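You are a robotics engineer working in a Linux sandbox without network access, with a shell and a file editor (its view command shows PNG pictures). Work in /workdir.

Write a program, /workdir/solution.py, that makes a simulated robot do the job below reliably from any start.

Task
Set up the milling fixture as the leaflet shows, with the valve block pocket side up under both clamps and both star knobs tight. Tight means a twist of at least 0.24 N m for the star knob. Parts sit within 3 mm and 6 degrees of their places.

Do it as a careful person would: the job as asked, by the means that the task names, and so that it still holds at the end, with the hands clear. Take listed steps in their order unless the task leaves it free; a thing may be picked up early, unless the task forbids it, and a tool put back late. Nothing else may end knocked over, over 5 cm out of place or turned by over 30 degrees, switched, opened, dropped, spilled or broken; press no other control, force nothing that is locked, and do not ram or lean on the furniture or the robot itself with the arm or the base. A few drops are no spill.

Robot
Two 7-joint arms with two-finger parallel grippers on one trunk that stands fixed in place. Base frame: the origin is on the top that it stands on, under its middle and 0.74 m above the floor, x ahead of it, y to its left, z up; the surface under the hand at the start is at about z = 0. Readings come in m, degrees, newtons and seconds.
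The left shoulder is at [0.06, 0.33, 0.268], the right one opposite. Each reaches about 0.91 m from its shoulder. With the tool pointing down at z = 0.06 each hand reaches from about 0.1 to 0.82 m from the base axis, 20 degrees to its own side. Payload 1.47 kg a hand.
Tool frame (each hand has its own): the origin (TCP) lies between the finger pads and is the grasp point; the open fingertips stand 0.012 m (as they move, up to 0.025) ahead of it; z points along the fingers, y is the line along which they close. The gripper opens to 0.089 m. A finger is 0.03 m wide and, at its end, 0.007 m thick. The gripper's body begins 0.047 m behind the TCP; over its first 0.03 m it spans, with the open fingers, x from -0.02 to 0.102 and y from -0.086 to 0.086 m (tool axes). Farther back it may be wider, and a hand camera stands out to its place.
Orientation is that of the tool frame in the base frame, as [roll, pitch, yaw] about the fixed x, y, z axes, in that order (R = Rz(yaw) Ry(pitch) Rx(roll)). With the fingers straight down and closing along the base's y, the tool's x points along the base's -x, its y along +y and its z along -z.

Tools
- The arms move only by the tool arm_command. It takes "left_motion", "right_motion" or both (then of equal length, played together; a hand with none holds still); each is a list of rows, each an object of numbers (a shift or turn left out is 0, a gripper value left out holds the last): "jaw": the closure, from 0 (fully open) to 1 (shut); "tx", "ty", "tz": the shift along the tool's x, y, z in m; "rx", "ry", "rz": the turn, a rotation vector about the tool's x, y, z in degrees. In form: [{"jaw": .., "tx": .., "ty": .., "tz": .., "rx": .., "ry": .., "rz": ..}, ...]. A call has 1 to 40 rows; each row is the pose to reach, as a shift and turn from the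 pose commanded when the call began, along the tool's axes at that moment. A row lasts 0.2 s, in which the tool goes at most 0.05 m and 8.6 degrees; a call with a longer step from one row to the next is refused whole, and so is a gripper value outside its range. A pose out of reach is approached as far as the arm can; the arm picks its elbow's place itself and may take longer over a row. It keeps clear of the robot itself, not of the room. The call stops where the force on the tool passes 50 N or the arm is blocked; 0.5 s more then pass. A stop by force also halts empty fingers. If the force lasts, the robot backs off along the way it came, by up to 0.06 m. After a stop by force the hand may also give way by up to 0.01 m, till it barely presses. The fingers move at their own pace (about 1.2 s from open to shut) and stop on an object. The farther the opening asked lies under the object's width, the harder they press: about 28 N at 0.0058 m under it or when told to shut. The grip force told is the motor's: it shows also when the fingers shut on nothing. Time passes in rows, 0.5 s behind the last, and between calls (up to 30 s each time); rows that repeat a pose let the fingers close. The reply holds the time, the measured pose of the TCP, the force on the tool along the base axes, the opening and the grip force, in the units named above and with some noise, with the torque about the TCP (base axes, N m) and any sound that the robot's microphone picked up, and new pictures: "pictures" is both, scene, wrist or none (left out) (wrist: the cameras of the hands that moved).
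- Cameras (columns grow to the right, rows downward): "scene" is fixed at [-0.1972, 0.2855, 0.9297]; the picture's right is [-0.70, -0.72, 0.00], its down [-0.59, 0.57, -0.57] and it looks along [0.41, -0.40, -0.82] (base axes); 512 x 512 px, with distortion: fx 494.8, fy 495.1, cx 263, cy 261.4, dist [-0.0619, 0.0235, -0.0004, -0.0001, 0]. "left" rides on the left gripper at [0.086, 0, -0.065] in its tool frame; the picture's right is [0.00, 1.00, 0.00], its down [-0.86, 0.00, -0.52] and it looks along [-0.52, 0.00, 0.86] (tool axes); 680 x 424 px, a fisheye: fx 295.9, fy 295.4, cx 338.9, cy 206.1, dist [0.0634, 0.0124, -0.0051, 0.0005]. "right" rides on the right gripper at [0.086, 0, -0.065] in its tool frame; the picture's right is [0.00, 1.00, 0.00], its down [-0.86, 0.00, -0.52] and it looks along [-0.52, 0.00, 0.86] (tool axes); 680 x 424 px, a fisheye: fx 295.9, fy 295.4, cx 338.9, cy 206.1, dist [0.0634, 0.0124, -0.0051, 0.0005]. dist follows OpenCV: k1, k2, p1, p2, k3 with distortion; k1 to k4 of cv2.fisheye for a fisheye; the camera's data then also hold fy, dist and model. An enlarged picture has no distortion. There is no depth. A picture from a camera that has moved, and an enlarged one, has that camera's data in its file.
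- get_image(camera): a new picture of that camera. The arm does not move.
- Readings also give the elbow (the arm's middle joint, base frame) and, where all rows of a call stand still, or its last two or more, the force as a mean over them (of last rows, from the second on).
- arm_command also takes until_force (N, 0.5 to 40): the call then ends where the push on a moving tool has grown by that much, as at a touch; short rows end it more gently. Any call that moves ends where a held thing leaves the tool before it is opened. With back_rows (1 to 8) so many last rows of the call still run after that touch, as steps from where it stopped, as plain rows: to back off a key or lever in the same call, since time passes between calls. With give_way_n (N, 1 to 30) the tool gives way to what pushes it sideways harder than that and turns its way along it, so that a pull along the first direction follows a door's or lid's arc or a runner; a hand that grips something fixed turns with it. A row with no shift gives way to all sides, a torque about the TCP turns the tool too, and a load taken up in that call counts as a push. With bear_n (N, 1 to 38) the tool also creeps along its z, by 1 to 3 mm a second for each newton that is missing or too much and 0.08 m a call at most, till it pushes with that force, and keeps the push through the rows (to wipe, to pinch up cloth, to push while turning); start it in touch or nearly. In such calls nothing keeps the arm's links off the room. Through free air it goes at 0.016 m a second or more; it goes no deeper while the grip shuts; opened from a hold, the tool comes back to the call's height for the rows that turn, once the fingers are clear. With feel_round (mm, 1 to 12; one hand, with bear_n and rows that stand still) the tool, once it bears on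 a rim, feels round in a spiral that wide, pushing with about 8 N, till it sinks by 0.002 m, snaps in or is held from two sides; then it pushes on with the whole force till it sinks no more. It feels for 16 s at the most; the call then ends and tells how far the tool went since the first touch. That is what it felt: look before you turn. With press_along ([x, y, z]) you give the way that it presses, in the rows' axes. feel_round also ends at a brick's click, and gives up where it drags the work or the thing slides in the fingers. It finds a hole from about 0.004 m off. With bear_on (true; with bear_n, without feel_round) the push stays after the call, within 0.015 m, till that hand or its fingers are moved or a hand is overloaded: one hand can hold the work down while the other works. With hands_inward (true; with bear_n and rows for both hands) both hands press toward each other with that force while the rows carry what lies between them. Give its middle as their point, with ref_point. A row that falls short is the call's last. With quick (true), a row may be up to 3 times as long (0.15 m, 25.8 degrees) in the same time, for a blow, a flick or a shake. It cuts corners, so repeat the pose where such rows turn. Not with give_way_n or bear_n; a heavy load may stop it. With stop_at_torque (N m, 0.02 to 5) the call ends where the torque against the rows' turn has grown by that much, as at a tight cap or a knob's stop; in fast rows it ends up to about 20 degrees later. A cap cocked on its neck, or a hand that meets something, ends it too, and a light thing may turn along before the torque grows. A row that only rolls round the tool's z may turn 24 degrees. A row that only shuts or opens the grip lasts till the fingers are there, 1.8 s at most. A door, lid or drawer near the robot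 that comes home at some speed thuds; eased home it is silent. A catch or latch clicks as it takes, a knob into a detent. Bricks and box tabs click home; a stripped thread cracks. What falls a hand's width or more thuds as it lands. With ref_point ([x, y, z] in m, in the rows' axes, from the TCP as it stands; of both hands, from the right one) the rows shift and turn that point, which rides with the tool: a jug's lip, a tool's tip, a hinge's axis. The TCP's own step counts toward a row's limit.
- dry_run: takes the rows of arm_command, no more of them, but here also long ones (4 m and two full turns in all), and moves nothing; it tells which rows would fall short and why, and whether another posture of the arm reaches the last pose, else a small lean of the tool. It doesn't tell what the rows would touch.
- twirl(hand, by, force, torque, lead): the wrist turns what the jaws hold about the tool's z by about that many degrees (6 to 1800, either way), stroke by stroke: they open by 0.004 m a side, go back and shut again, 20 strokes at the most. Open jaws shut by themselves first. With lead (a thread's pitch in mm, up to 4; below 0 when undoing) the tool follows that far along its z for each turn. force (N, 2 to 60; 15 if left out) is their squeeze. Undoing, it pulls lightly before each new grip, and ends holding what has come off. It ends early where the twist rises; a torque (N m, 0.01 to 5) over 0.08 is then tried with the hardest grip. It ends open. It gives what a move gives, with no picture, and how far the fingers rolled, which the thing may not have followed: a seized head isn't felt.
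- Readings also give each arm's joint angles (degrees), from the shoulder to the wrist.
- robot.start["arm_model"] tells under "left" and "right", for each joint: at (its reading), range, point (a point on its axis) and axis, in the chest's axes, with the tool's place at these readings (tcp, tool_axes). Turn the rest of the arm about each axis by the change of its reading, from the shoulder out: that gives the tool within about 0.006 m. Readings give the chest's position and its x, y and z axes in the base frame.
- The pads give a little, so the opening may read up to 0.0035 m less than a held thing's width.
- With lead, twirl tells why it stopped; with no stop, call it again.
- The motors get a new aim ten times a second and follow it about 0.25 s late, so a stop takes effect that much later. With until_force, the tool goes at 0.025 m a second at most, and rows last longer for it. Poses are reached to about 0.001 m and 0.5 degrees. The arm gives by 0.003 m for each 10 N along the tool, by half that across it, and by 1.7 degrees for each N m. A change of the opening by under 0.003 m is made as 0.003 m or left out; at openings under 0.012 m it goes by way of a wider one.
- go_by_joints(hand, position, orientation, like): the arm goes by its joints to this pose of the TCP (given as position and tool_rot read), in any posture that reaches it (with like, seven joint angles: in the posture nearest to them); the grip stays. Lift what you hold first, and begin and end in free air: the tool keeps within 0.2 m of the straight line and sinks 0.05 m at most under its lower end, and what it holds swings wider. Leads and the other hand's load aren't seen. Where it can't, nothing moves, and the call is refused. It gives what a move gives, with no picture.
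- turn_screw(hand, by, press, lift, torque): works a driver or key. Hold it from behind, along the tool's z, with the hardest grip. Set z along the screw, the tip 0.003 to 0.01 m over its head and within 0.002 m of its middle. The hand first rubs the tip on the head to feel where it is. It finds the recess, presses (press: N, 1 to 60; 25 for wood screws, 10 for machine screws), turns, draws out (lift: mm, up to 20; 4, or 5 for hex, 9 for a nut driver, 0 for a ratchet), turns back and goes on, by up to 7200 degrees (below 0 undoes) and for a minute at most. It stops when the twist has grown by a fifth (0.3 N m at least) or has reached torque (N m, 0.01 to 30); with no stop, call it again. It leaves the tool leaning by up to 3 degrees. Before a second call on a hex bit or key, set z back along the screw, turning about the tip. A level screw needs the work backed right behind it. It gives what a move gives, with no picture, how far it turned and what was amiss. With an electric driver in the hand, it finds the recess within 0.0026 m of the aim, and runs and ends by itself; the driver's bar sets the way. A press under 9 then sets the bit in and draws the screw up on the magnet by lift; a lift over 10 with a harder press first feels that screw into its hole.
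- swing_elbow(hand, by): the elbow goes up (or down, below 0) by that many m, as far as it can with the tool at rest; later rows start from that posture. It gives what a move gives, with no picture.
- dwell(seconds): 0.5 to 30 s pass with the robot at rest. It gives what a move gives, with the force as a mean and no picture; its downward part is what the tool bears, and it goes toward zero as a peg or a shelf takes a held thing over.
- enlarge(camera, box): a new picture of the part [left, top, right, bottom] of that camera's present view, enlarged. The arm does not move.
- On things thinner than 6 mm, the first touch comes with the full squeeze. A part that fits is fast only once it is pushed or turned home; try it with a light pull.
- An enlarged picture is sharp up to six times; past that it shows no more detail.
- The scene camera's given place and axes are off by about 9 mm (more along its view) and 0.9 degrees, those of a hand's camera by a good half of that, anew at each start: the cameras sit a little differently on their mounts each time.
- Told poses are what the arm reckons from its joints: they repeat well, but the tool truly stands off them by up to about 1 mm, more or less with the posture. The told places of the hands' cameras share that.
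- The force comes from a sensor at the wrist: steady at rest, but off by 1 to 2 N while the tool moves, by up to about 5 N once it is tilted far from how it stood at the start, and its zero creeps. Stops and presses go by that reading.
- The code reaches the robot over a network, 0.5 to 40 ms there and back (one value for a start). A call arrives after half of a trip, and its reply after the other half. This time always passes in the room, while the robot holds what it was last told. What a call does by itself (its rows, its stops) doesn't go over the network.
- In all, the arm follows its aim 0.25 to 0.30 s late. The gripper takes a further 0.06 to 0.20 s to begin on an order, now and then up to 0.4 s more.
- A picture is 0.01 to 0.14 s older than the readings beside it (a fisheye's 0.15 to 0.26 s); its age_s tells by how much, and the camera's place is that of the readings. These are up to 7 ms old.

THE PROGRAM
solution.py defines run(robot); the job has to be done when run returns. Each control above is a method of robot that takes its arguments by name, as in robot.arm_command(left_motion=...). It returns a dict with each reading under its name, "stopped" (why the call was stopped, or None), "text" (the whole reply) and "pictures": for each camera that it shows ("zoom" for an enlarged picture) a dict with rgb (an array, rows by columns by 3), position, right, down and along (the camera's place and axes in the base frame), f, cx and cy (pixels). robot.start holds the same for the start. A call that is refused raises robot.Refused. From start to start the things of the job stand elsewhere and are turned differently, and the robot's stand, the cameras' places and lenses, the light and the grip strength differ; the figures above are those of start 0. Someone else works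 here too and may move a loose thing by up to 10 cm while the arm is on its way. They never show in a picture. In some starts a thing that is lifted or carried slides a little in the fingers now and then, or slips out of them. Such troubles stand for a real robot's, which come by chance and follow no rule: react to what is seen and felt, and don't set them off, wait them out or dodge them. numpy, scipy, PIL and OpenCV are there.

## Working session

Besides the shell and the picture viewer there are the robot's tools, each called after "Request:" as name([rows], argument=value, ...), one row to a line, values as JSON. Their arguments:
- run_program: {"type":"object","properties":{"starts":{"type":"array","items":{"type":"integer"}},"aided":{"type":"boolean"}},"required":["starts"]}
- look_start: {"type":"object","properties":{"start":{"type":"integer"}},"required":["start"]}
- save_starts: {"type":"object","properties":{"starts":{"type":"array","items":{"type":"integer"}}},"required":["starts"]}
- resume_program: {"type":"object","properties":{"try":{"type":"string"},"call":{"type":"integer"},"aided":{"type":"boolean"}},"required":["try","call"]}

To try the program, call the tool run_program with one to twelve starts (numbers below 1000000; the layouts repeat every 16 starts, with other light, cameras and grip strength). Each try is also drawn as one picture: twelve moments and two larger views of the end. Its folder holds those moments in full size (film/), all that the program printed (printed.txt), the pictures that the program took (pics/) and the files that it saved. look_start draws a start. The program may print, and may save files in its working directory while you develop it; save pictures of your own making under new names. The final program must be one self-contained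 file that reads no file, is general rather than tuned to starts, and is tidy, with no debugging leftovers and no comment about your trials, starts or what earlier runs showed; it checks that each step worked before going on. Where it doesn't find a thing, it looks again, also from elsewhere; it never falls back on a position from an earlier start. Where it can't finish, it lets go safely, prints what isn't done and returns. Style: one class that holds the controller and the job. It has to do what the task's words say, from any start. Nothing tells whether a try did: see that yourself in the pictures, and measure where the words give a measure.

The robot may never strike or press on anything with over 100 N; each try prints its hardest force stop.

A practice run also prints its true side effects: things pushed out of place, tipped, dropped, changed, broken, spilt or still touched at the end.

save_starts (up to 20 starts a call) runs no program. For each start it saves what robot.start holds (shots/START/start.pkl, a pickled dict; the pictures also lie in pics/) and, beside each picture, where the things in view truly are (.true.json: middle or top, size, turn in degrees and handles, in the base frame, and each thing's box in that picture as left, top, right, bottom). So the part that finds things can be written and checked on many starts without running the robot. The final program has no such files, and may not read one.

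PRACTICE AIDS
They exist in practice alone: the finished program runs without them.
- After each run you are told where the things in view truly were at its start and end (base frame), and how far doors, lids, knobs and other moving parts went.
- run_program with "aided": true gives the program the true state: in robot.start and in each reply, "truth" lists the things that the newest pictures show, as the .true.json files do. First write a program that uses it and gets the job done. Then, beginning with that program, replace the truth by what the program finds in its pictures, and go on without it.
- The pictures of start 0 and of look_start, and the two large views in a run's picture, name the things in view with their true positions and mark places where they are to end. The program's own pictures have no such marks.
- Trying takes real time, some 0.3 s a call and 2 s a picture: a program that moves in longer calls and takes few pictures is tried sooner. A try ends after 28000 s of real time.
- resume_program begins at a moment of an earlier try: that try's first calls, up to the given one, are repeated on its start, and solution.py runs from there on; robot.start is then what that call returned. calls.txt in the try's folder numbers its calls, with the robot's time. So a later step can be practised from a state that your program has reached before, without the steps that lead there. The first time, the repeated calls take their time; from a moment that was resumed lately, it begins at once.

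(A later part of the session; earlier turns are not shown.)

```bash
cd /workdir && cat src/60_handle.py src/70_job.py src/99_run.py
```

```text
    # ------------------------------------------------------------------------------------- handling

    def check_hold(self, hand):
        """Raises Slipped, with the place, if the fingers have lost the part that they held."""
        held = self.held
        if held and held.hand == hand:
            if self.state["stopped"]:
                self.state = self.robot.dwell(seconds=0.5)
            if self.gap(hand) < held.gap - 4 * MM:
                self.held = None
                self.forget(held.part)
                place = apply(self.tool(hand) @ held.in_hand, held.part.shape.middle)
                self.set_gap(hand, self.gap(hand) + 6 * MM)
                self.rise(hand, 0.04)
                raise Slipped(place)

    def feel_to(self, hand, tool, force, stride):
        """Goes to a pose unless something pushes back first; tells how far from the pose the tool ended."""
        stopped = self.follow(hand, [tool], stride, until_force=force)  #dbg
        log('    feel_to', (self.tool(hand)[:3, 3] - tool[:3, 3]) * 1000, stopped and stopped[:60], self.state[hand + "_wrist_force"])  #dbg
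        return norm(self.tool(hand)[:3, 3] - tool[:3, 3])  #dbg
        self.follow(hand, [tool], stride, until_force=force)
        return norm(self.tool(hand)[:3, 3] - tool[:3, 3])

    def rise(self, hand, height):
        return self.move(hand, shifted(self.tool(hand), UP * height), 0.008)

    def stand_off(self, hand, tool, part, opening):
        """The pose, back along the fingers from a grasp, at which they are clear of the part and its neighbours."""
        tools = [backed(tool, way) for way in np.arange(0.025, 0.09, 0.005)]
        ahead = apply(inverse(tool) @ part.pose, part.shape.hull)[:, 2].min()
        clear = (self.clearance(hand, tools, opening)[0] > 0.012) & (np.arange(0.025, 0.09, 0.005) + ahead > fingertip(opening) + 0.012)
        return tools[clear.argmax() if clear.any() else 6]

    def close_up(self, hand, part, frame, margin, more=()):
        """An enlarged picture of a part at a pose, with a margin round it."""
        points = apply(frame, part.shape.hull)[:, None] + margin * np.r_[np.eye(3), -np.eye(3)]
        return self.photograph(hand, np.concatenate([points.reshape(-1, 3), *more]))

    def pick(self, part, plan):
        """Takes a part as planned, after a last look from just before it; true if it is held."""
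        hand = plan.hand
        self.set_gap(hand, plan.opening)
        above = self.stand_off(hand, plan.tool, part, plan.opening)
        if not self.travel(hand, above):
            self.failures.append((hand, plan.tool))
            return False
        view = self.close_up(hand, part, part.pose, 0.01)
        others = [self.plate, self.holder] + self.parts
        frame = self.pinpoint([view], part, part.pose, others, 7 * MM)
        match = self.match(view, part, frame, others)
        log('  hover', frame, (apply(frame, part.shape.middle) - middle(part)) * 1000, match)  #dbg
        snap('hover', self, view, part, frame)  #dbg
        again = any(norm(tool[:3, 3] - plan.tool[:3, 3]) < 0.04 for _, tool in self.failures)
        if match.score < (0.45 if again else 0.6):
            self.phantoms += [(part.kind, middle(part))] * again
            self.failures.append((hand, plan.tool))
            self.forget(part)
            return False
        tool, above = (frame @ inverse(part.pose) @ one for one in (plan.tool, above))
        part.pose = frame
        self.move(hand, backed(above, -6 * MM), exact=True)
        if self.feel_to(hand, tool, 5, 5 * MM) < 2.5 * MM:
            self.move(hand, tool, exact=True)
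            self.set_gap(hand, 0)
            log('  grip', self.gap(hand), plan.width, self.state[hand + "_grip_force"], self.state[hand + "_wrist_force"])  #dbg
            if abs(self.gap(hand) - plan.width) < 2.5 * MM:
                miss = (inverse(self.tool(hand)) @ tool)[:3, 3] * (1, 0, 1)
                self.held = Record(hand=hand, part=part, gap=self.gap(hand), in_hand=shifted(plan.in_hand, miss), contact=plan.contact)
                part.stowed = False
                self.rise(hand, plan.lift)
                return True
            self.set_gap(hand, plan.opening)
            self.phantoms += [(part.kind, middle(part))] * again
            self.forget(part)
        self.move(hand, above, 0.01)
        self.failures.append((hand, plan.tool))
        return False

    def nudge(self, part, plan):
        """Pushes a part along the bench as planned; it then has to be found anew."""
        hand = plan.hand
        self.set_gap(hand, 0)
        if self.travel(hand, shifted(plan.tool, UP * 0.04)):
            self.move(hand, shifted(plan.tool, UP * 0.035), exact=True)
            if self.feel_to(hand, plan.tool, 5, 3 * MM) < 2.5 * MM:
                self.feel_to(hand, shifted(plan.tool, plan.way), 8, 3 * MM)
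                self.move(hand, shifted(self.tool(hand), -unit(plan.way) * 4 * MM), 3 * MM)
                part.pose = shifted(part.pose, self.tool(hand)[:3, 3] - plan.tool[:3, 3])
            self.rise(hand, 0.04)
            self.forget(part)
        self.failures.append((hand, plan.tool))

    def measure_hold(self, view):
        """Finds how the held part truly sits between the pads; false if the picture doesn't tell."""
        held = self.held
        pivot = view.tool @ pose(held.contact)

        def moved(frame, values):
            return pivot @ twist(values) @ inverse(pivot) @ frame

        def fitted(frame, shift, turn):
            spread = np.r_[np.array([shift, 0.6, shift]) * MM, np.radians([0.4, turn, 0.4])]
            frame = moved(frame, self.settle([view], held.part, lambda values: [moved(frame, values)], spread))
            return self.match(view, held.part, frame).score, frame

        start = view.tool @ held.in_hand
        score, frame = fitted(start, 0.9, 1.5)
        log('  in hand', untwist(inverse(pivot) @ frame @ inverse(start) @ pivot) * np.r_[[1000] * 3, [57.3] * 3], score)  #dbg
        if score < 0.65:
            turned = [moved(start, (0, 0, 0, 0, turn, 0)) for turn in np.radians(np.arange(-60, 61, 4))]
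            found = self.sweep(view, held.part, turned, (UP, 0.15 * view.tool[:3, 1]), 0.012, step=0.7 * MM)
            other = max((fitted(rough, 1.5, 3) for _, rough in found[:4]), key=lambda entry: entry[0], default=(0, None))
            if other[0] > score + 0.08:
                score, frame = other
            log('  in hand again', untwist(inverse(pivot) @ frame @ inverse(start) @ pivot) * np.r_[[1000] * 3, [57.3] * 3], score)  #dbg
        snap('hold', self, view, held.part, frame)  #dbg
        if score > 0.35:
            held.in_hand = inverse(view.tool) @ frame
        return score > 0.35

    def present(self, goal):
        """Brings the held part over the best pose of a goal and measures it there; gives the choice, or None."""
        held = self.held
        for _ in range(5):
            choice = self.plan_place(goal)
            log('  place', choice)  #dbg
            if choice is None:
                break
            if not self.travel(held.hand, shifted(choice.tool, UP * goal.lift)):
                self.failures.append((held.hand, choice.tool))
                continue
            mouth = choice.target @ pose(held.part.shape.middle)
            mouth = np.r_[mouth[:2, 3], apply(choice.target, held.part.shape.hull)[:, 2].min() + goal.lift - HOVER]
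            choice.view = self.close_up(held.hand, held.part, self.tool(held.hand) @ held.in_hand, 0.008, [mouth + ring(0.014, 0)])
            before = held.in_hand
            self.measure_hold(choice.view)
            change = untwist(held.in_hand @ inverse(before))
            if norm(change[:3]) < 4 * MM and norm(change[3:]) < np.radians(5):
                return choice
        return None

    def release(self, opening, frame):
        """Lets go of the held part, which then rests at the given pose, and draws the hand clear of it."""
        held, self.held = self.held, None
        held.part.pose = frame
        self.set_gap(held.hand, opening)
        self.move(held.hand, self.stand_off(held.hand, self.tool(held.hand), held.part, opening), 0.008)

    def put_down(self, goal):
        """Sets the held part on the bench, or topples it there; false if no pose of the goal can be reached."""
        hand, part = self.held.hand, self.held.part
        for last in (False, False, True):
            choice = self.present(goal)
            if choice is None:
                return False
            tool = choice.target @ inverse(self.held.in_hand)
            self.move(hand, shifted(tool, UP * (goal.lift - 3 * MM)), 0.008, exact=True)
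            self.feel_to(hand, shifted(tool, -UP * 4 * MM), 3, 1.5 * MM)
            if last or self.tool(hand)[2, 3] - tool[2, 3] < 4 * MM:
                break
            self.rise(hand, goal.lift)
            goal.costs = goal.costs + 9 * (norm(goal.frames[:, :3, 3] - choice.target[:3, 3]) < 0.06)
        self.release(choice.opening, choice.target)
        if goal.topples:
            self.forget(part)
        return True

    def in_seat(self, view, part, target, depth):
        """A part's pose in line with its seat as a view shows it, and how well that matches."""
        others = [self.plate] + self.parts
        frames = [shifted(target, UP * rise) @ pose(yaw=yaw) for rise in np.arange(-1 * MM, depth + 3 * MM, 0.7 * MM)
                  for yaw in (range(0, 60, 5) if part.kind == "knob" else (0,))]
        best = max(frames, key=lambda frame: self.match(view, part, frame, others).score)
        frame = self.refine([view], part, best, (0.4, 0.4, 1.5, 0.5, 0.5, 2), others)
        match = self.match(view, part, frame, others)
        log('  seating', (apply(frame, part.shape.middle) - apply(target, part.shape.middle)) * 1000, match)  #dbg
        snap('seat', self, view, part, frame)  #dbg
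        return Record(frame=frame, rise=frame[2, 3] - target[2, 3], score=match.score * min(1, match.share / 0.3))

    def seating(self, hand, part, target, depth):
        """How a part sits in its seat, from a new picture taken where the hand is."""
        view = self.close_up(hand, part, target, 0.008, [apply(target, part.shape.hull) + UP * depth])
        return self.in_seat(view, part, target, depth)

    def check_seat(self, seat):
        """Looks from two sides whether a stray part has got into a seat, wholly or part of the way; gives it or None."""
        part = self.thing(seat.kind, self.plate.pose @ seat.pose)
        points = np.concatenate([apply(part.pose, part.shape.hull) + shift for shift in (-0.008, 0.008, UP * seat.depth)])
        found, yaws = [], []
        for _ in range(2):
            view = self.look_from(self.unlike(self.viewpoints(middle(part), 0.2, 35), yaws), points)
            if view:
                yaws.append(yaw_and_lean(view.tool)[0])
                found.append(self.in_seat(view, part, self.plates[view.hand] @ seat.pose, seat.depth))
        rises = [fit.rise for fit in found]
        if not found or np.mean([fit.score for fit in found]) < 0.6 or np.ptp(rises) > 2.5 * MM:
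            return None
        part.pose, part.stowed = found[-1].frame, True
        part.seated = np.mean(rises) < SEAT_TOLERANCE and part.kind != "knob"
        self.parts.append(part)
        return part

    def twirl(self, hand, way):
        """Turns the knob between the jaws some turns in (1) or out (-1); true if the twist rose to the full torque."""
        self.state = self.robot.twirl(hand=hand, by=1800 * way, force=20, torque=KNOB_TORQUE * (1 if way > 0 else 2),
                                      lead=KNOB_PITCH * way)
        log('    twirl', self.state["clock"], self.tool(hand), self.gap(hand), self.state["text"].split("chest axes")[-1][50:].replace("\n", "|"))  #dbg
        return "rose to the torque" in (self.state["stopped"] or "")

    def screw_down(self, hand, part, target, seat):
        """Runs a knob that sits on its stud down till it is tight; false if it came off, or jammed and was undone."""
        held, self.held = self.held, None
        part.pose = target
        for _ in range(8):
            tight = self.twirl(hand, 1)
            fit = self.seating(hand, part, target, seat.depth)
            if fit.score < 0.5:
                break
            part.pose = fit.frame
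            if tight and fit.rise < 1.5 * MM:
                return True
            yaw = heading(fit.frame[:3, 0])
            yaw += 60 * round(wrap(yaw_and_lean(self.tool(hand))[0] - yaw) / 60)
            self.move(hand, tool_pose(fit.frame[:3, 3] + UP * held.in_hand[2, 3], yaw), 4 * MM, exact=True)
            if tight:
                self.twirl(hand, -1)
                if abs(self.gap(hand) - held.gap) < 3 * MM:
                    self.held = held
                    return False
        self.forget(part)
        return False

    def press_in(self, hand, part, target, seat):
        """Lets go of a part once it is seen or felt to be home; true if it then still sits there."""
        short = (self.tool(hand) @ self.held.in_hand @ pose(part.shape.middle))[2, 3] - apply(target, part.shape.middle)[2]
        fit = self.seating(hand, part, target, seat.depth)
        if (fit.rise if fit.score > 0.6 else max(short, -short - 4 * MM)) > SEAT_TOLERANCE:
            return False
        self.release(self.held.opening, target)
        fit = self.seating(hand, part, target, seat.depth)
        if fit.score > 0.5 and fit.rise < SEAT_TOLERANCE:
            return True
        self.forget(part)
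        return False

    def insert(self, goal):
        """Lowers the held part into its seat and lets go; true if it is then seen to sit there."""
        hand, part, seat = self.held.hand, self.held.part, goal.seat
        for _ in range(3):
            choice = self.present(goal)
            if choice is None:
                break
            plate = self.refine([choice.view], self.plate, self.plates[hand], (1.2, 1.2, 0, 0, 0, 0), self.parts)
            log('  plate', (plate[:3, 3] - self.plates[hand][:3, 3]) * 1000, self.match(choice.view, self.plate, plate, self.parts))  #dbg
            target = plate @ inverse(self.plate.pose) @ choice.target
            tool = target @ inverse(self.held.in_hand)
            self.held.opening = choice.opening
            self.move(hand, shifted(tool, UP * (seat.depth + 4 * MM)), 0.01, exact=True)
            self.feel_to(hand, shifted(tool, -UP * 5 * MM), 10, 1.5 * MM)
            if self.tool(hand)[2, 3] - tool[2, 3] > 1.5 * MM:
                self.command(hand, [{}] * 3, bear_n=12, feel_round=4, press_along=(-self.tool(hand)[2, :3]).tolist())
                log('    feel', (self.tool(hand)[:3, 3] - tool[:3, 3]) * 1000, self.state["text"].split("chest axes")[-1][50:].replace("\n", "|"))  #dbg
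                self.check_hold(hand)
            part.seated = (self.screw_down if part.kind == "knob" else self.press_in)(hand, part, target, seat)
            self.rise(hand, max(0.01, tool[2, 3] + goal.lift - self.tool(hand)[2, 3]))
            if self.held is None:
                break
            self.failures.append((hand, tool))
        return part.seated

    # -------------------------------------------------------------------------------------- the job

    def plan_way_clear(self, part, seat):
        """A loose neighbour that keeps the hand from a part, with a plan to move it away; or None."""
        near = [other for other in self.loose() if other is not part and norm(middle(other) - middle(part)) < 0.14]
        parts, self.parts = self.parts, [other for other in self.parts if not any(other is one for one in near)]
        helps = near and self.plan(part, self.bench_goal(part, seat, self.rests_ahead(part)[-1]), 12.0)
        self.parts = parts
        if helps:
            cloud = apply(helps.tool, np.concatenate(self.hand_points(helps.opening)))
            for other in sorted(near, key=lambda other: distance(other.shape.solids, apply(inverse(other.pose), cloud)).min()):
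                plan = self.plan(other, self.bench_goal(other, seat, self.rests_ahead(other)[-1], middle(part)), 12.0)
                log('  BLOCKER', other.kind, other.pose, plan and plan.tool)  #dbg
                if plan:
                    return other, plan
        return None

    def next_move(self, seat):
        """The nearest loose part that suits a seat and can be grasped, with its plan; else a move that frees one."""
        place = (self.plate.pose @ seat.pose)[:3, 3]
        wanted = sorted(self.loose(seat.kind), key=lambda part: norm(middle(part) - place))
        if not wanted:
            raise Unfinished(f"no {seat.kind} was found")
        for part in wanted:
            plan = self.plan_next(part, seat)
            log(self.state["clock"], seat.kind, part.pose, plan and (plan.hand, 'direct' if plan.goal.seat else 'RELAY', plan.cost, plan.tool, plan.opening, plan.in_hand))  #dbg
            if plan:
                return part, plan
        for part in wanted:
            move = self.plan_way_clear(part, seat) or (part, self.plan_nudge(part))
            log('  NUDGE?', move[1])  #dbg
            if move[1]:
                return move
        raise Unfinished(f"the {seat.kind} cannot be grasped where it lies")

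    def set_aside(self, seat):
        """Puts the held part on the bench, in any way that it rests."""
        part = self.held.part
        if not any(self.put_down(self.bench_goal(part, seat, tilt)) for tilt in RESTS[part.kind]):
            raise Unfinished(f"the {part.kind} could not be put down")

    def fill(self, seat):
        """Brings a part of the right kind into a seat."""
        place = (self.plate.pose @ seat.pose)[:3, 3]
        for _ in range(14):
            part, plan = self.next_move(seat)
            try:
                if plan.goal is None:
                    self.nudge(part, plan)
                elif self.pick(part, plan):
                    if plan.goal.seat is None:
                        seat.relays += 1
                        self.put_down(plan.goal)
                    elif self.insert(plan.goal):
                        return
                    if self.held:
                        self.set_aside(seat)
                focus = middle(part)
            except Slipped as slip:
                focus = slip.args[0]
                log('  SLIPPED', self.state["clock"], focus)  #dbg
            if seat.kind in self.missing() and norm((focus - place)[:2]) < 0.02:
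                part = self.check_seat(seat)
                if part and part.seated:
                    return
            self.find_missing(focus, (0.09, 0.09))
        raise Unfinished(f"the {seat.kind} would not go into its seat")

    def find_missing(self, focus, spread):
        """Searches till no part is missing; a second time also where parts were taken for phantoms."""
        for _ in range(2):
            if self.missing():
                self.search(focus, np.array(spread))
            if self.missing():
                self.phantoms = []

    def withdraw(self):
        """Sets down what a hand still holds, and takes both hands clear of the work."""
        if self.held:
            hand = self.held.hand
            try:
                self.feel_to(hand, shifted(self.tool(hand), -UP * self.tool(hand)[2, 3]), 3, 5 * MM)
                self.release(min(FULL_GAP, self.held.gap + 0.012), self.tool(hand) @ self.held.in_hand)
            except Slipped:
                print("A part has slipped from the hand.")
        for hand in HANDS:
            self.park(hand)

    def run(self):
        seats = [Record(kind=kind, pose=pose(np.array(place) * MM, yaw), depth=depth * MM, relays=0)
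                 for kind, place, yaw, depth in SEATS]
        try:
            self.survey()
            self.find_missing(self.plate.pose[:3, 3], (0.2, 0.3))
            for part in self.parts: log('found', part.kind, part.pose, part.merit)  #dbg
            while seats:
                self.fill(seats[0])
                seats.pop(0)
            print("The fixture is set up and both knobs are tight.")
        except (Unfinished, self.robot.Refused) as reason:
            print(f"Not done: {reason}. Still to be fitted: {', '.join(seat.kind for seat in seats)}.")
        self.withdraw()


def run(robot):
    FixtureJob(robot).run()
```

```bash
cd /workdir && cat src/20_motion.py src/30_camera.py
```

```text
    # ------------------------------------------------------------------------------------ arm model

    def chain(self, hand, angles):
        """Tool poses, joint points and joint axes for a batch of joint angles."""
        model = self.arms[hand]
        frames = np.tile(self.chest, (len(angles), 1, 1))
        points, axes = [], []
        for k, (point, axis) in enumerate(zip(np.array(model["point"]), unit(np.array(model["axis"])))):
            points.append(frames[:, :3, :3] @ point + frames[:, :3, 3])
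            axes.append(frames[:, :3, :3] @ axis)
            step = np.tile(np.eye(4), (len(angles), 1, 1))
            step[:, :3, :3] = Rotation.from_rotvec(np.radians(angles[:, k] - model["at"][k])[:, None] * axis).as_matrix()
            step[:, :3, 3] = point - step[:, :3, :3] @ point
            frames = frames @ step
        tool = pose(model["tcp"])
        tool[:3, :3] = np.array(model["tool_axes"]).T
        return frames @ tool, np.stack(points, 1), np.stack(axes, 1)

    def joint_signs(self, hand):
        """Which way the first and the last joint turn a downward tool about the vertical."""
        axes = self.chain(hand, np.array([[0.0, 0, 0, 100, 0, 80, 0]]))[2][0]
        return np.sign(axes[0, 2]), np.sign(axes[6, 2])

    def postures(self, hand, tools):
        """Elbow-up joint angles for tool poses, and how awkward each is (infinite if out of reach)."""
        tools = np.asarray(tools)
        first, last = self.joint_signs(hand)
        azimuth = heading((tools[:, :3, 3] - 0.2 * tools[:, :3, 2] - self.bases[hand]).T)
        yaw = np.degrees(np.arctan2(tools[:, 0, 1], -tools[:, 1, 1]))
        angles = np.tile([0.0, -10, 0, 115, 0, 75, 0], (len(tools), 1))
        angles[:, 0], angles[:, 6] = first * azimuth, last * wrap(yaw - azimuth)
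        free = [0, 1, 3, 4, 5, 6]
        for _ in range(25):
            frames, points, axes = self.chain(hand, angles)
            turn = Rotation.from_matrix(tools[:, :3, :3] @ frames[:, :3, :3].transpose(0, 2, 1)).as_rotvec()
            error = np.c_[tools[:, :3, 3] - frames[:, :3, 3], 0.2 * turn]
            slope = np.concatenate([np.cross(axes, frames[:, None, :3, 3] - points), 0.2 * axes], 2)[:, free]
            step = np.linalg.solve(slope @ slope.transpose(0, 2, 1) + 2e-4 * np.eye(6), slope @ error[..., None])[..., 0]
            angles[:, free] += np.degrees(step / np.maximum(1, np.abs(step).max(1, keepdims=True) / 0.35))
        angles[:, 6] = wrap(angles[:, 6])
        outside = np.maximum(EASY_JOINTS[0] - angles, angles - EASY_JOINTS[1]).clip(0)
        share = outside / np.where(angles < EASY_JOINTS[0], EASY_JOINTS[0] - SAFE_JOINTS[0], SAFE_JOINTS[1] - EASY_JOINTS[1])
        cost = 3 * (share ** 2).sum(1) + (np.abs(angles[:, [4, 6]]) / 180).sum(1) * 0.3
        cost[(share.max(1) > 1) | (norm(error) > 2 * MM)] = np.inf
        return angles, cost

    # ------------------------------------------------------------------------------------ clearance

    def things(self):
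        """Everything known to stand about, without what a hand holds."""
        held = self.held.part if self.held else None
        return [thing for thing in self.guards + [self.plate, self.holder, self.leaflet] + self.parts
                if thing is not None and thing is not held]

    def hand_points(self, gap):
        """Points on the fingers, and on the rest of the hand, in the tool frame."""
        key = round(gap, 3)
        if key not in self.hand_clouds:
            boxes = finger_boxes(key)
            self.hand_clouds[key] = (np.concatenate([box_points(b, 6) for b in boxes[:4]]),
                                     np.concatenate([box_points(b, 12) for b in boxes[4:]]
                                                    + [box_points(b, 20) for b in HAND_BOXES]))
        return self.hand_clouds[key]

    def room(self, hand, points, ignore=(), table=True):
        """For each set of points (n x m x 3), the least distance to the table, the wall and the things."""
        points = np.asarray(points)
        result = self.wall - points[..., 0].max(1)
        if table:
            result = np.minimum(result, points[..., 2].min(1))
        low, high = points.min(1), points.max(1)
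        for thing in self.things() + [self.parked_arms[HANDS[hand == "left"]]]:
            if any(thing is other for other in ignore):
                continue
            hull = apply(thing.pose, thing.shape.hull)
            apart = norm(np.maximum(hull.min(0) - high, low - hull.max(0)).clip(0))
            near = apart < np.minimum(result, 0.06)
            if near.any():
                gaps = distance(thing.shape.solids, apply(inverse(thing.pose), points[near])).min(1)
                result[near] = np.minimum(result[near], gaps)
        return result

    def clearance(self, hand, tools, gap, ignore=(), table=True):
        """The room round the fingers and round the rest of the hand at each tool pose."""
        tools = np.asarray(tools)
        return [self.room(hand, cloud @ tools[:, :3, :3].transpose(0, 2, 1) + tools[:, None, :3, 3], ignore, table or k == 1)
                for k, cloud in enumerate(self.hand_points(gap))]

    # --------------------------------------------------------------------------------------- motion

    def tool(self, hand):
        frame = pose(self.state[hand + "_position"])
        frame[:3, :3] = Rotation.from_euler("xyz", self.state[hand + "_tool_rot"], degrees=True).as_matrix()
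        return frame

    def gap(self, hand):
        return self.state[hand + "_finger_gap"]

    def command(self, hand, rows, **options):
        """One arm command; tells why it stopped early, if it did."""
        self.state = self.robot.arm_command(**{hand + "_motion": rows}, **options)
        if self.state["stopped"] and "as much as was asked" not in self.state["stopped"]: log('    STOP', self.state["clock"], self.state["stopped"], self.tool(hand))  #dbg
        return self.state["stopped"]

    def set_gap(self, hand, gap):
        self.command(hand, [{"jaw": float(np.clip(1 - gap / FULL_GAP, 0, 1))}])

    @staticmethod
    def rows(start, tools):
        steps = [untwist(inverse(start) @ tool) for tool in tools]
        return [dict(zip(("tx", "ty", "tz", "rx", "ry", "rz"), map(float, np.r_[s[:3], np.degrees(s[3:])]))) for s in steps]

    @staticmethod
    def spaced(tools, stride, turn=7.5):
        """Poses along a path, no farther apart than a stride or a turn."""
        tools = list(tools)
        steps = [untwist(inverse(a) @ b) for a, b in zip(tools, tools[1:])]
        marks = np.cumsum([0] + [max(norm(s[:3]) / stride, np.degrees(norm(s[3:])) / turn) + 1e-6 for s in steps])
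        places = np.interp(np.linspace(0, marks[-1], int(np.ceil(marks[-1])) + 1)[1:], marks, np.arange(len(marks)))
        index = np.minimum(places.astype(int), len(steps) - 1)
        return [tools[k] @ twist(steps[k] * (place - k)) for k, place in zip(index, places)]

    def follow(self, hand, tools, stride=0.04, **options):
        """Moves along a path of tool poses; tells why it stopped early, if it did."""
        path = self.spaced([self.tool(hand)] + list(tools), stride)
        while path:
            start = self.tool(hand)
            path = self.spaced([start] + path, 1.15 * stride, 8.3) if len(path) > 1 else self.spaced([start] + path, stride)
            turns = [np.degrees(norm(untwist(inverse(start) @ tool)[3:])) for tool in path[:38]]
            count = next((k for k, turn in enumerate(turns) if turn > 170), len(turns))
            stopped = self.command(hand, self.rows(start, path[:count]), **options)
            self.check_hold(hand)
            if stopped:
                return stopped
            if count < len(path) and not self.arrived(hand, path[count - 1], 0.02, 5):
                return "out of reach"
            path = path[count:]
        return None

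    def arrived(self, hand, tool, shift=2 * MM, turn=1.0):
        error = untwist(inverse(self.tool(hand)) @ tool)
        return norm(error[:3]) < shift and np.degrees(norm(error[3:])) < turn

    def move(self, hand, tool, stride=0.04, exact=False):
        """A straight move through free air; true if the tool got there."""
        stopped = self.follow(hand, [tool], stride)
        if not stopped and not self.arrived(hand, tool, 0.4 * MM if exact else 2 * MM):
            stopped = self.follow(hand, [tool], stride)
        return not stopped and self.arrived(hand, tool)

    def route(self, hand, goal, tucked):
        """The lowest clear way to a goal: out to a first pose, by the joints to a second, and in.

        A tucked way runs high up and near to the arm's base.
        """
        start, angles = self.tool(hand), np.array(self.state[hand + "_joint angles"])
        cloud = np.concatenate(self.hand_points(self.gap(hand)))
        if self.held and self.held.hand == hand:
            cloud = np.r_[cloud, apply(self.held.in_hand, self.held.part.shape.skin)]

        def placed(tools):
            tools = np.asarray(tools)
            return cloud @ tools[:, :3, :3].transpose(0, 2, 1) + tools[:, None, :3, 3]

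        def drawn_back(tool, height, inward):
            rise = max(0, height - tool[2, 3])
            apart = (tool[:3, 3] - self.bases[HANDS[hand == "left"]]) * (1, 1, 0)
            tool = shifted(tool, unit(apart) * np.clip(0.24 - norm(apart), 0, (0.4 if inward is None else 1.0) * rise))
            if inward is None:
                return backed(tool, rise / max(-tool[2, 2], 0.6))
            radial = (tool[:3, 3] - self.bases[hand]) * (1, 1, 0)
            return shifted(tool, UP * rise - unit(radial) * np.clip(norm(radial) - 0.35, 0, inward))

        heights = min(start[2, 3], goal[2, 3]) + np.array([0, 0.015, 0.03, 0.05, 0.08, 0.12, 0.17, 0.23, 0.3])
        ends = [(drawn_back(start, height, first), drawn_back(goal, height, second))
                for height in ((0.26, 0.32, 0.2) if tucked else heights)
                for first, second in ((0, 0), (None, 0), (0, None), (0.07, 0.07), (0.16, 0.16), (0.5, 0.5))[5 * tucked:]]
        targets, costs = self.postures(hand, [tool for pair in ends for tool in pair])
        wanted = min(TRAVEL_ROOM, self.room(hand, placed([start, goal])).min() - 2 * MM)
        best = (min(wanted, 3 * MM) - 1e-4, None)
        for k, (first, second) in enumerate(ends):
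            target = targets[2 * k + 1]
            if np.isinf(costs[2 * k + 1]) or (np.isinf(costs[2 * k]) and not np.allclose(first, start)):
                continue
            share = np.linspace(0, 1, 3 + int(np.abs(target - angles).max() / 4))[:, None]
            joints = angles + share * (target - angles)
            way = self.chain(hand, joints)[0]
            way[:, :3, 3] += (1 - share) * (first[:3, 3] - way[0, :3, 3]) + share * (second[:3, 3] - way[-1, :3, 3])
            way[-1] = second
            wide = np.abs(target - angles)[[0, 2]].max() > 22
            merit = min(wanted, self.room(hand, placed(self.spaced([start, *way, goal], 0.02, 10))).min())
            if norm(second[:3, 3] - first[:3, 3]) > 0.05:
                low = SWING_HEIGHT if wide and not self.held else CARRY_HEIGHT
                merit -= 5e-4 * max(0, low - placed(way)[..., 2].min())
            if merit > best[0]:
                best = (merit, Record(first=first, way=way, joints=joints, wide=wide))
            if merit >= wanted:
                break
        return best[1]

    def legs(self, route):
        """Stops on a route's way, between which it bows out and sags so little that the joints may turn evenly."""
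        places, begin = route.way[:, :3, 3], 0
        for end in range(2, len(places)):
            stretch = places[begin:end + 1]
            bow = norm(np.cross(stretch - stretch[0], unit(stretch[-1] - stretch[0]))).max()
            if bow > (0.035 if self.held else 0.07) or stretch[[0, -1], 2].min() - stretch[:, 2].min() > 0.015:
                begin = end - 1
                yield begin
        yield len(places) - 1

    def by_joints(self, hand, tool, angles):
        turn = Rotation.from_matrix(tool[:3, :3]).as_euler("xyz", degrees=True)
        try:
            self.state = self.robot.go_by_joints(hand=hand, position=tool[:3, 3].tolist(), orientation=turn.tolist(),
                                                 like=angles.tolist())
        except self.robot.Refused as e:  #dbg
            log('    REFUSED', e, hand, self.tool(hand), tool, self.state[hand + '_joint angles'], angles.round())  #dbg
            return False  #dbg
        except self.robot.Refused:
            return False
        if self.state["stopped"]: log('    STOP J', self.state["clock"], self.state["stopped"], self.tool(hand))  #dbg
        self.check_hold(hand)
        return self.arrived(hand, tool, 0.01, 3)

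    def swing(self, hand, goal):
        """Takes a hand to a pose in free air; true if it got there."""
        stride, setbacks = 0.025 if self.held else 0.04, 0
        for _ in range(7):
            route = self.route(hand, goal, setbacks > 0) or self.route(hand, goal, setbacks == 0)
            if route is None:
                log('    NO ROUTE', hand, self.tool(hand), goal)  #dbg
                return False
            if not route.wide:
                self.follow(hand, [route.first, *route.way[1:], goal], stride)
            elif not self.arrived(hand, route.first, 0.008, 3):
                if self.move(hand, route.first, stride):
                    continue
                log('    NOT OUT', hand, self.tool(hand), route.first)  #dbg
            else:
                all(self.by_joints(hand, route.way[leg], route.joints[leg]) for leg in self.legs(route))
            if self.arrived(hand, route.way[-1], 0.01, 3) and not self.arrived(hand, goal):
                self.follow(hand, [goal], stride)
            if self.arrived(hand, goal, 3 * MM, 2):
                return True
            setbacks += 1
            log('    NOT THERE', hand, self.tool(hand), goal, self.state[hand + "_joint angles"], self.state["text"].split("chest axes")[-1][60:300])  #dbg
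            if setbacks > 1 and (setbacks > 2 or self.arrived(hand, goal, 0.03, 10)):
                break
        return False

    def travel(self, hand, goal):
        """Like swing, with the other arm parked first."""
        if not self.park(HANDS[hand == "left"]):
            return False
        self.parked.discard(hand)
        return self.swing(hand, goal)

    def park(self, hand):
        """Swings an arm out to its own side; true if it is there."""
        azimuth = PARK_AZIMUTH * np.sign(self.bases[hand][1])
        place = self.bases[hand] + apply(pose(yaw=azimuth), (0.38, 0, 0.34))
        for limit in (110, 110, 0):
            if hand in self.parked:
                break
            wrist = np.clip(self.joint_signs(hand)[1] * self.state[hand + "_joint angles"][6], -limit, limit)
            if self.swing(hand, tool_pose(place, azimuth + wrist)):
                self.parked.add(hand)
            else:
                self.move(hand, shifted(backed(self.tool(hand), 0.04), UP * 0.04))
        return hand in self.parked

    # -------------------------------------------------------------------------------------- cameras

    @staticmethod
    def told_camera(picture):
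        frame = pose(picture["position"])
        frame[:3, :3] = Rotation.from_matrix(np.array([picture["right"], picture["down"], picture["along"]]).T).as_matrix()
        return frame

    def camera(self, view):
        return view.told @ self.mount_errors[view.hand]

    @staticmethod
    def pixels(lens, points):
        """Projects points given in the camera's frame."""
        if lens.get("model") == "fisheye":
            aside = norm(points[..., :2]) + 1e-12
            angle = np.arctan2(aside, points[..., 2])
            scale = angle * np.polyval(np.r_[lens["dist"][::-1], 1], angle ** 2) / aside
        else:
            scale = 1 / np.maximum(points[..., 2], 1e-3)
        return points[..., :2] * scale[..., None] * (lens["f"], lens.get("fy", lens["f"])) + (lens["cx"], lens["cy"])

    def project(self, view, points):
        return self.pixels(view.lens, apply(inverse(self.camera(view)), points))

    def on_level(self, view, pixels, height):
        """Where the rays through pixels of an enlarged picture meet a level plane."""
        camera, lens = self.camera(view), view.lens
        flat = (np.asarray(pixels, float) - (lens["cx"], lens["cy"])) / lens["f"]
        rays = np.concatenate([flat, np.ones(flat.shape[:-1] + (1,))], -1) @ camera[:3, :3].T
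        return camera[:3, 3] + rays * ((height - camera[2, 3]) / np.minimum(rays[..., 2:], -0.05))

    def photograph(self, hand, points=None):
        """A picture from a hand: enlarged round the given points, else the camera's whole view."""
        self.state = self.robot.dwell(seconds=0.5)
        if points is None:
            lens = self.robot.get_image(camera=hand)["pictures"][hand]
        else:
            camera = self.tool(hand) @ self.mounts[hand] @ self.mount_errors[hand]
            seen = self.pixels(self.lenses[hand], apply(inverse(camera), points))
            size = np.array(self.lenses[hand]["rgb"].shape[1::-1])
            half = np.clip(np.ptp(seen, axis=0).max() / 2, 55, 170)
            centre = np.clip((seen.min(0) + seen.max(0)) / 2, half, size - half)
            window = [int(v) for v in np.r_[centre - half, centre + half]]
            lens = self.robot.enlarge(camera=hand, box=window)["pictures"]["zoom"]
        return Record(hand=hand, lens=lens, told=self.told_camera(lens), tool=self.tool(hand), gap=self.gap(hand),
                      held=self.held and Record(**vars(self.held)), cache={},
                      joints={side: np.array(self.state[side + "_joint angles"]) for side in HANDS})

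    def viewpoints(self, target, span, slant=0, hands=HANDS, lowest=0.0):
        """Reachable tool poses that look at a target from a distance, best first; `slant` is from the vertical."""
        found = []
        for hand in hands:
            tools, costs = [], []
            for lean in (31, 20, 10, 0, -10, -20):
                for yaw in range(0, 360, 15):
                    camera = tool_pose((0, 0, 0), yaw, lean) @ self.mounts[hand]
                    sight = camera[:3, :3] @ unit(np.array([0, -0.1, 1]))
                    tools.append(tool_pose(target - span * sight - camera[:3, 3], yaw, lean))
                    costs.append(abs(np.degrees(np.arccos(-sight[2])) - slant) / 15)
            tools = np.array(tools)
            costs = costs + self.postures(hand, tools)[1] + 0.5 * (hand in self.parked)
            costs += 0.4 * np.abs(wrap(np.array([yaw_and_lean(t)[0] for t in tools]) - yaw_and_lean(self.tool(hand))[0])) / 180
            good = np.flatnonzero(np.isfinite(costs) & (tools[:, 2, 3] >= lowest))
            if len(good):
                room = np.minimum(*self.clearance(hand, tools[good], FULL_GAP))
                eyes = (tools[good] @ self.mounts[hand])[:, None, :3, 3]
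                sights = target + UP * 0.006 + unit(eyes - target) * np.geomspace(0.006, 0.8 * span, 14)[:, None]
                costs[good] += 2 * (self.room(hand, sights, self.parts, table=False) < 0)
                found += [Record(hand=hand, tool=tools[k], cost=costs[k]) for k in good[room > TRAVEL_ROOM]]
        return sorted(found, key=lambda viewpoint: viewpoint.cost)
```

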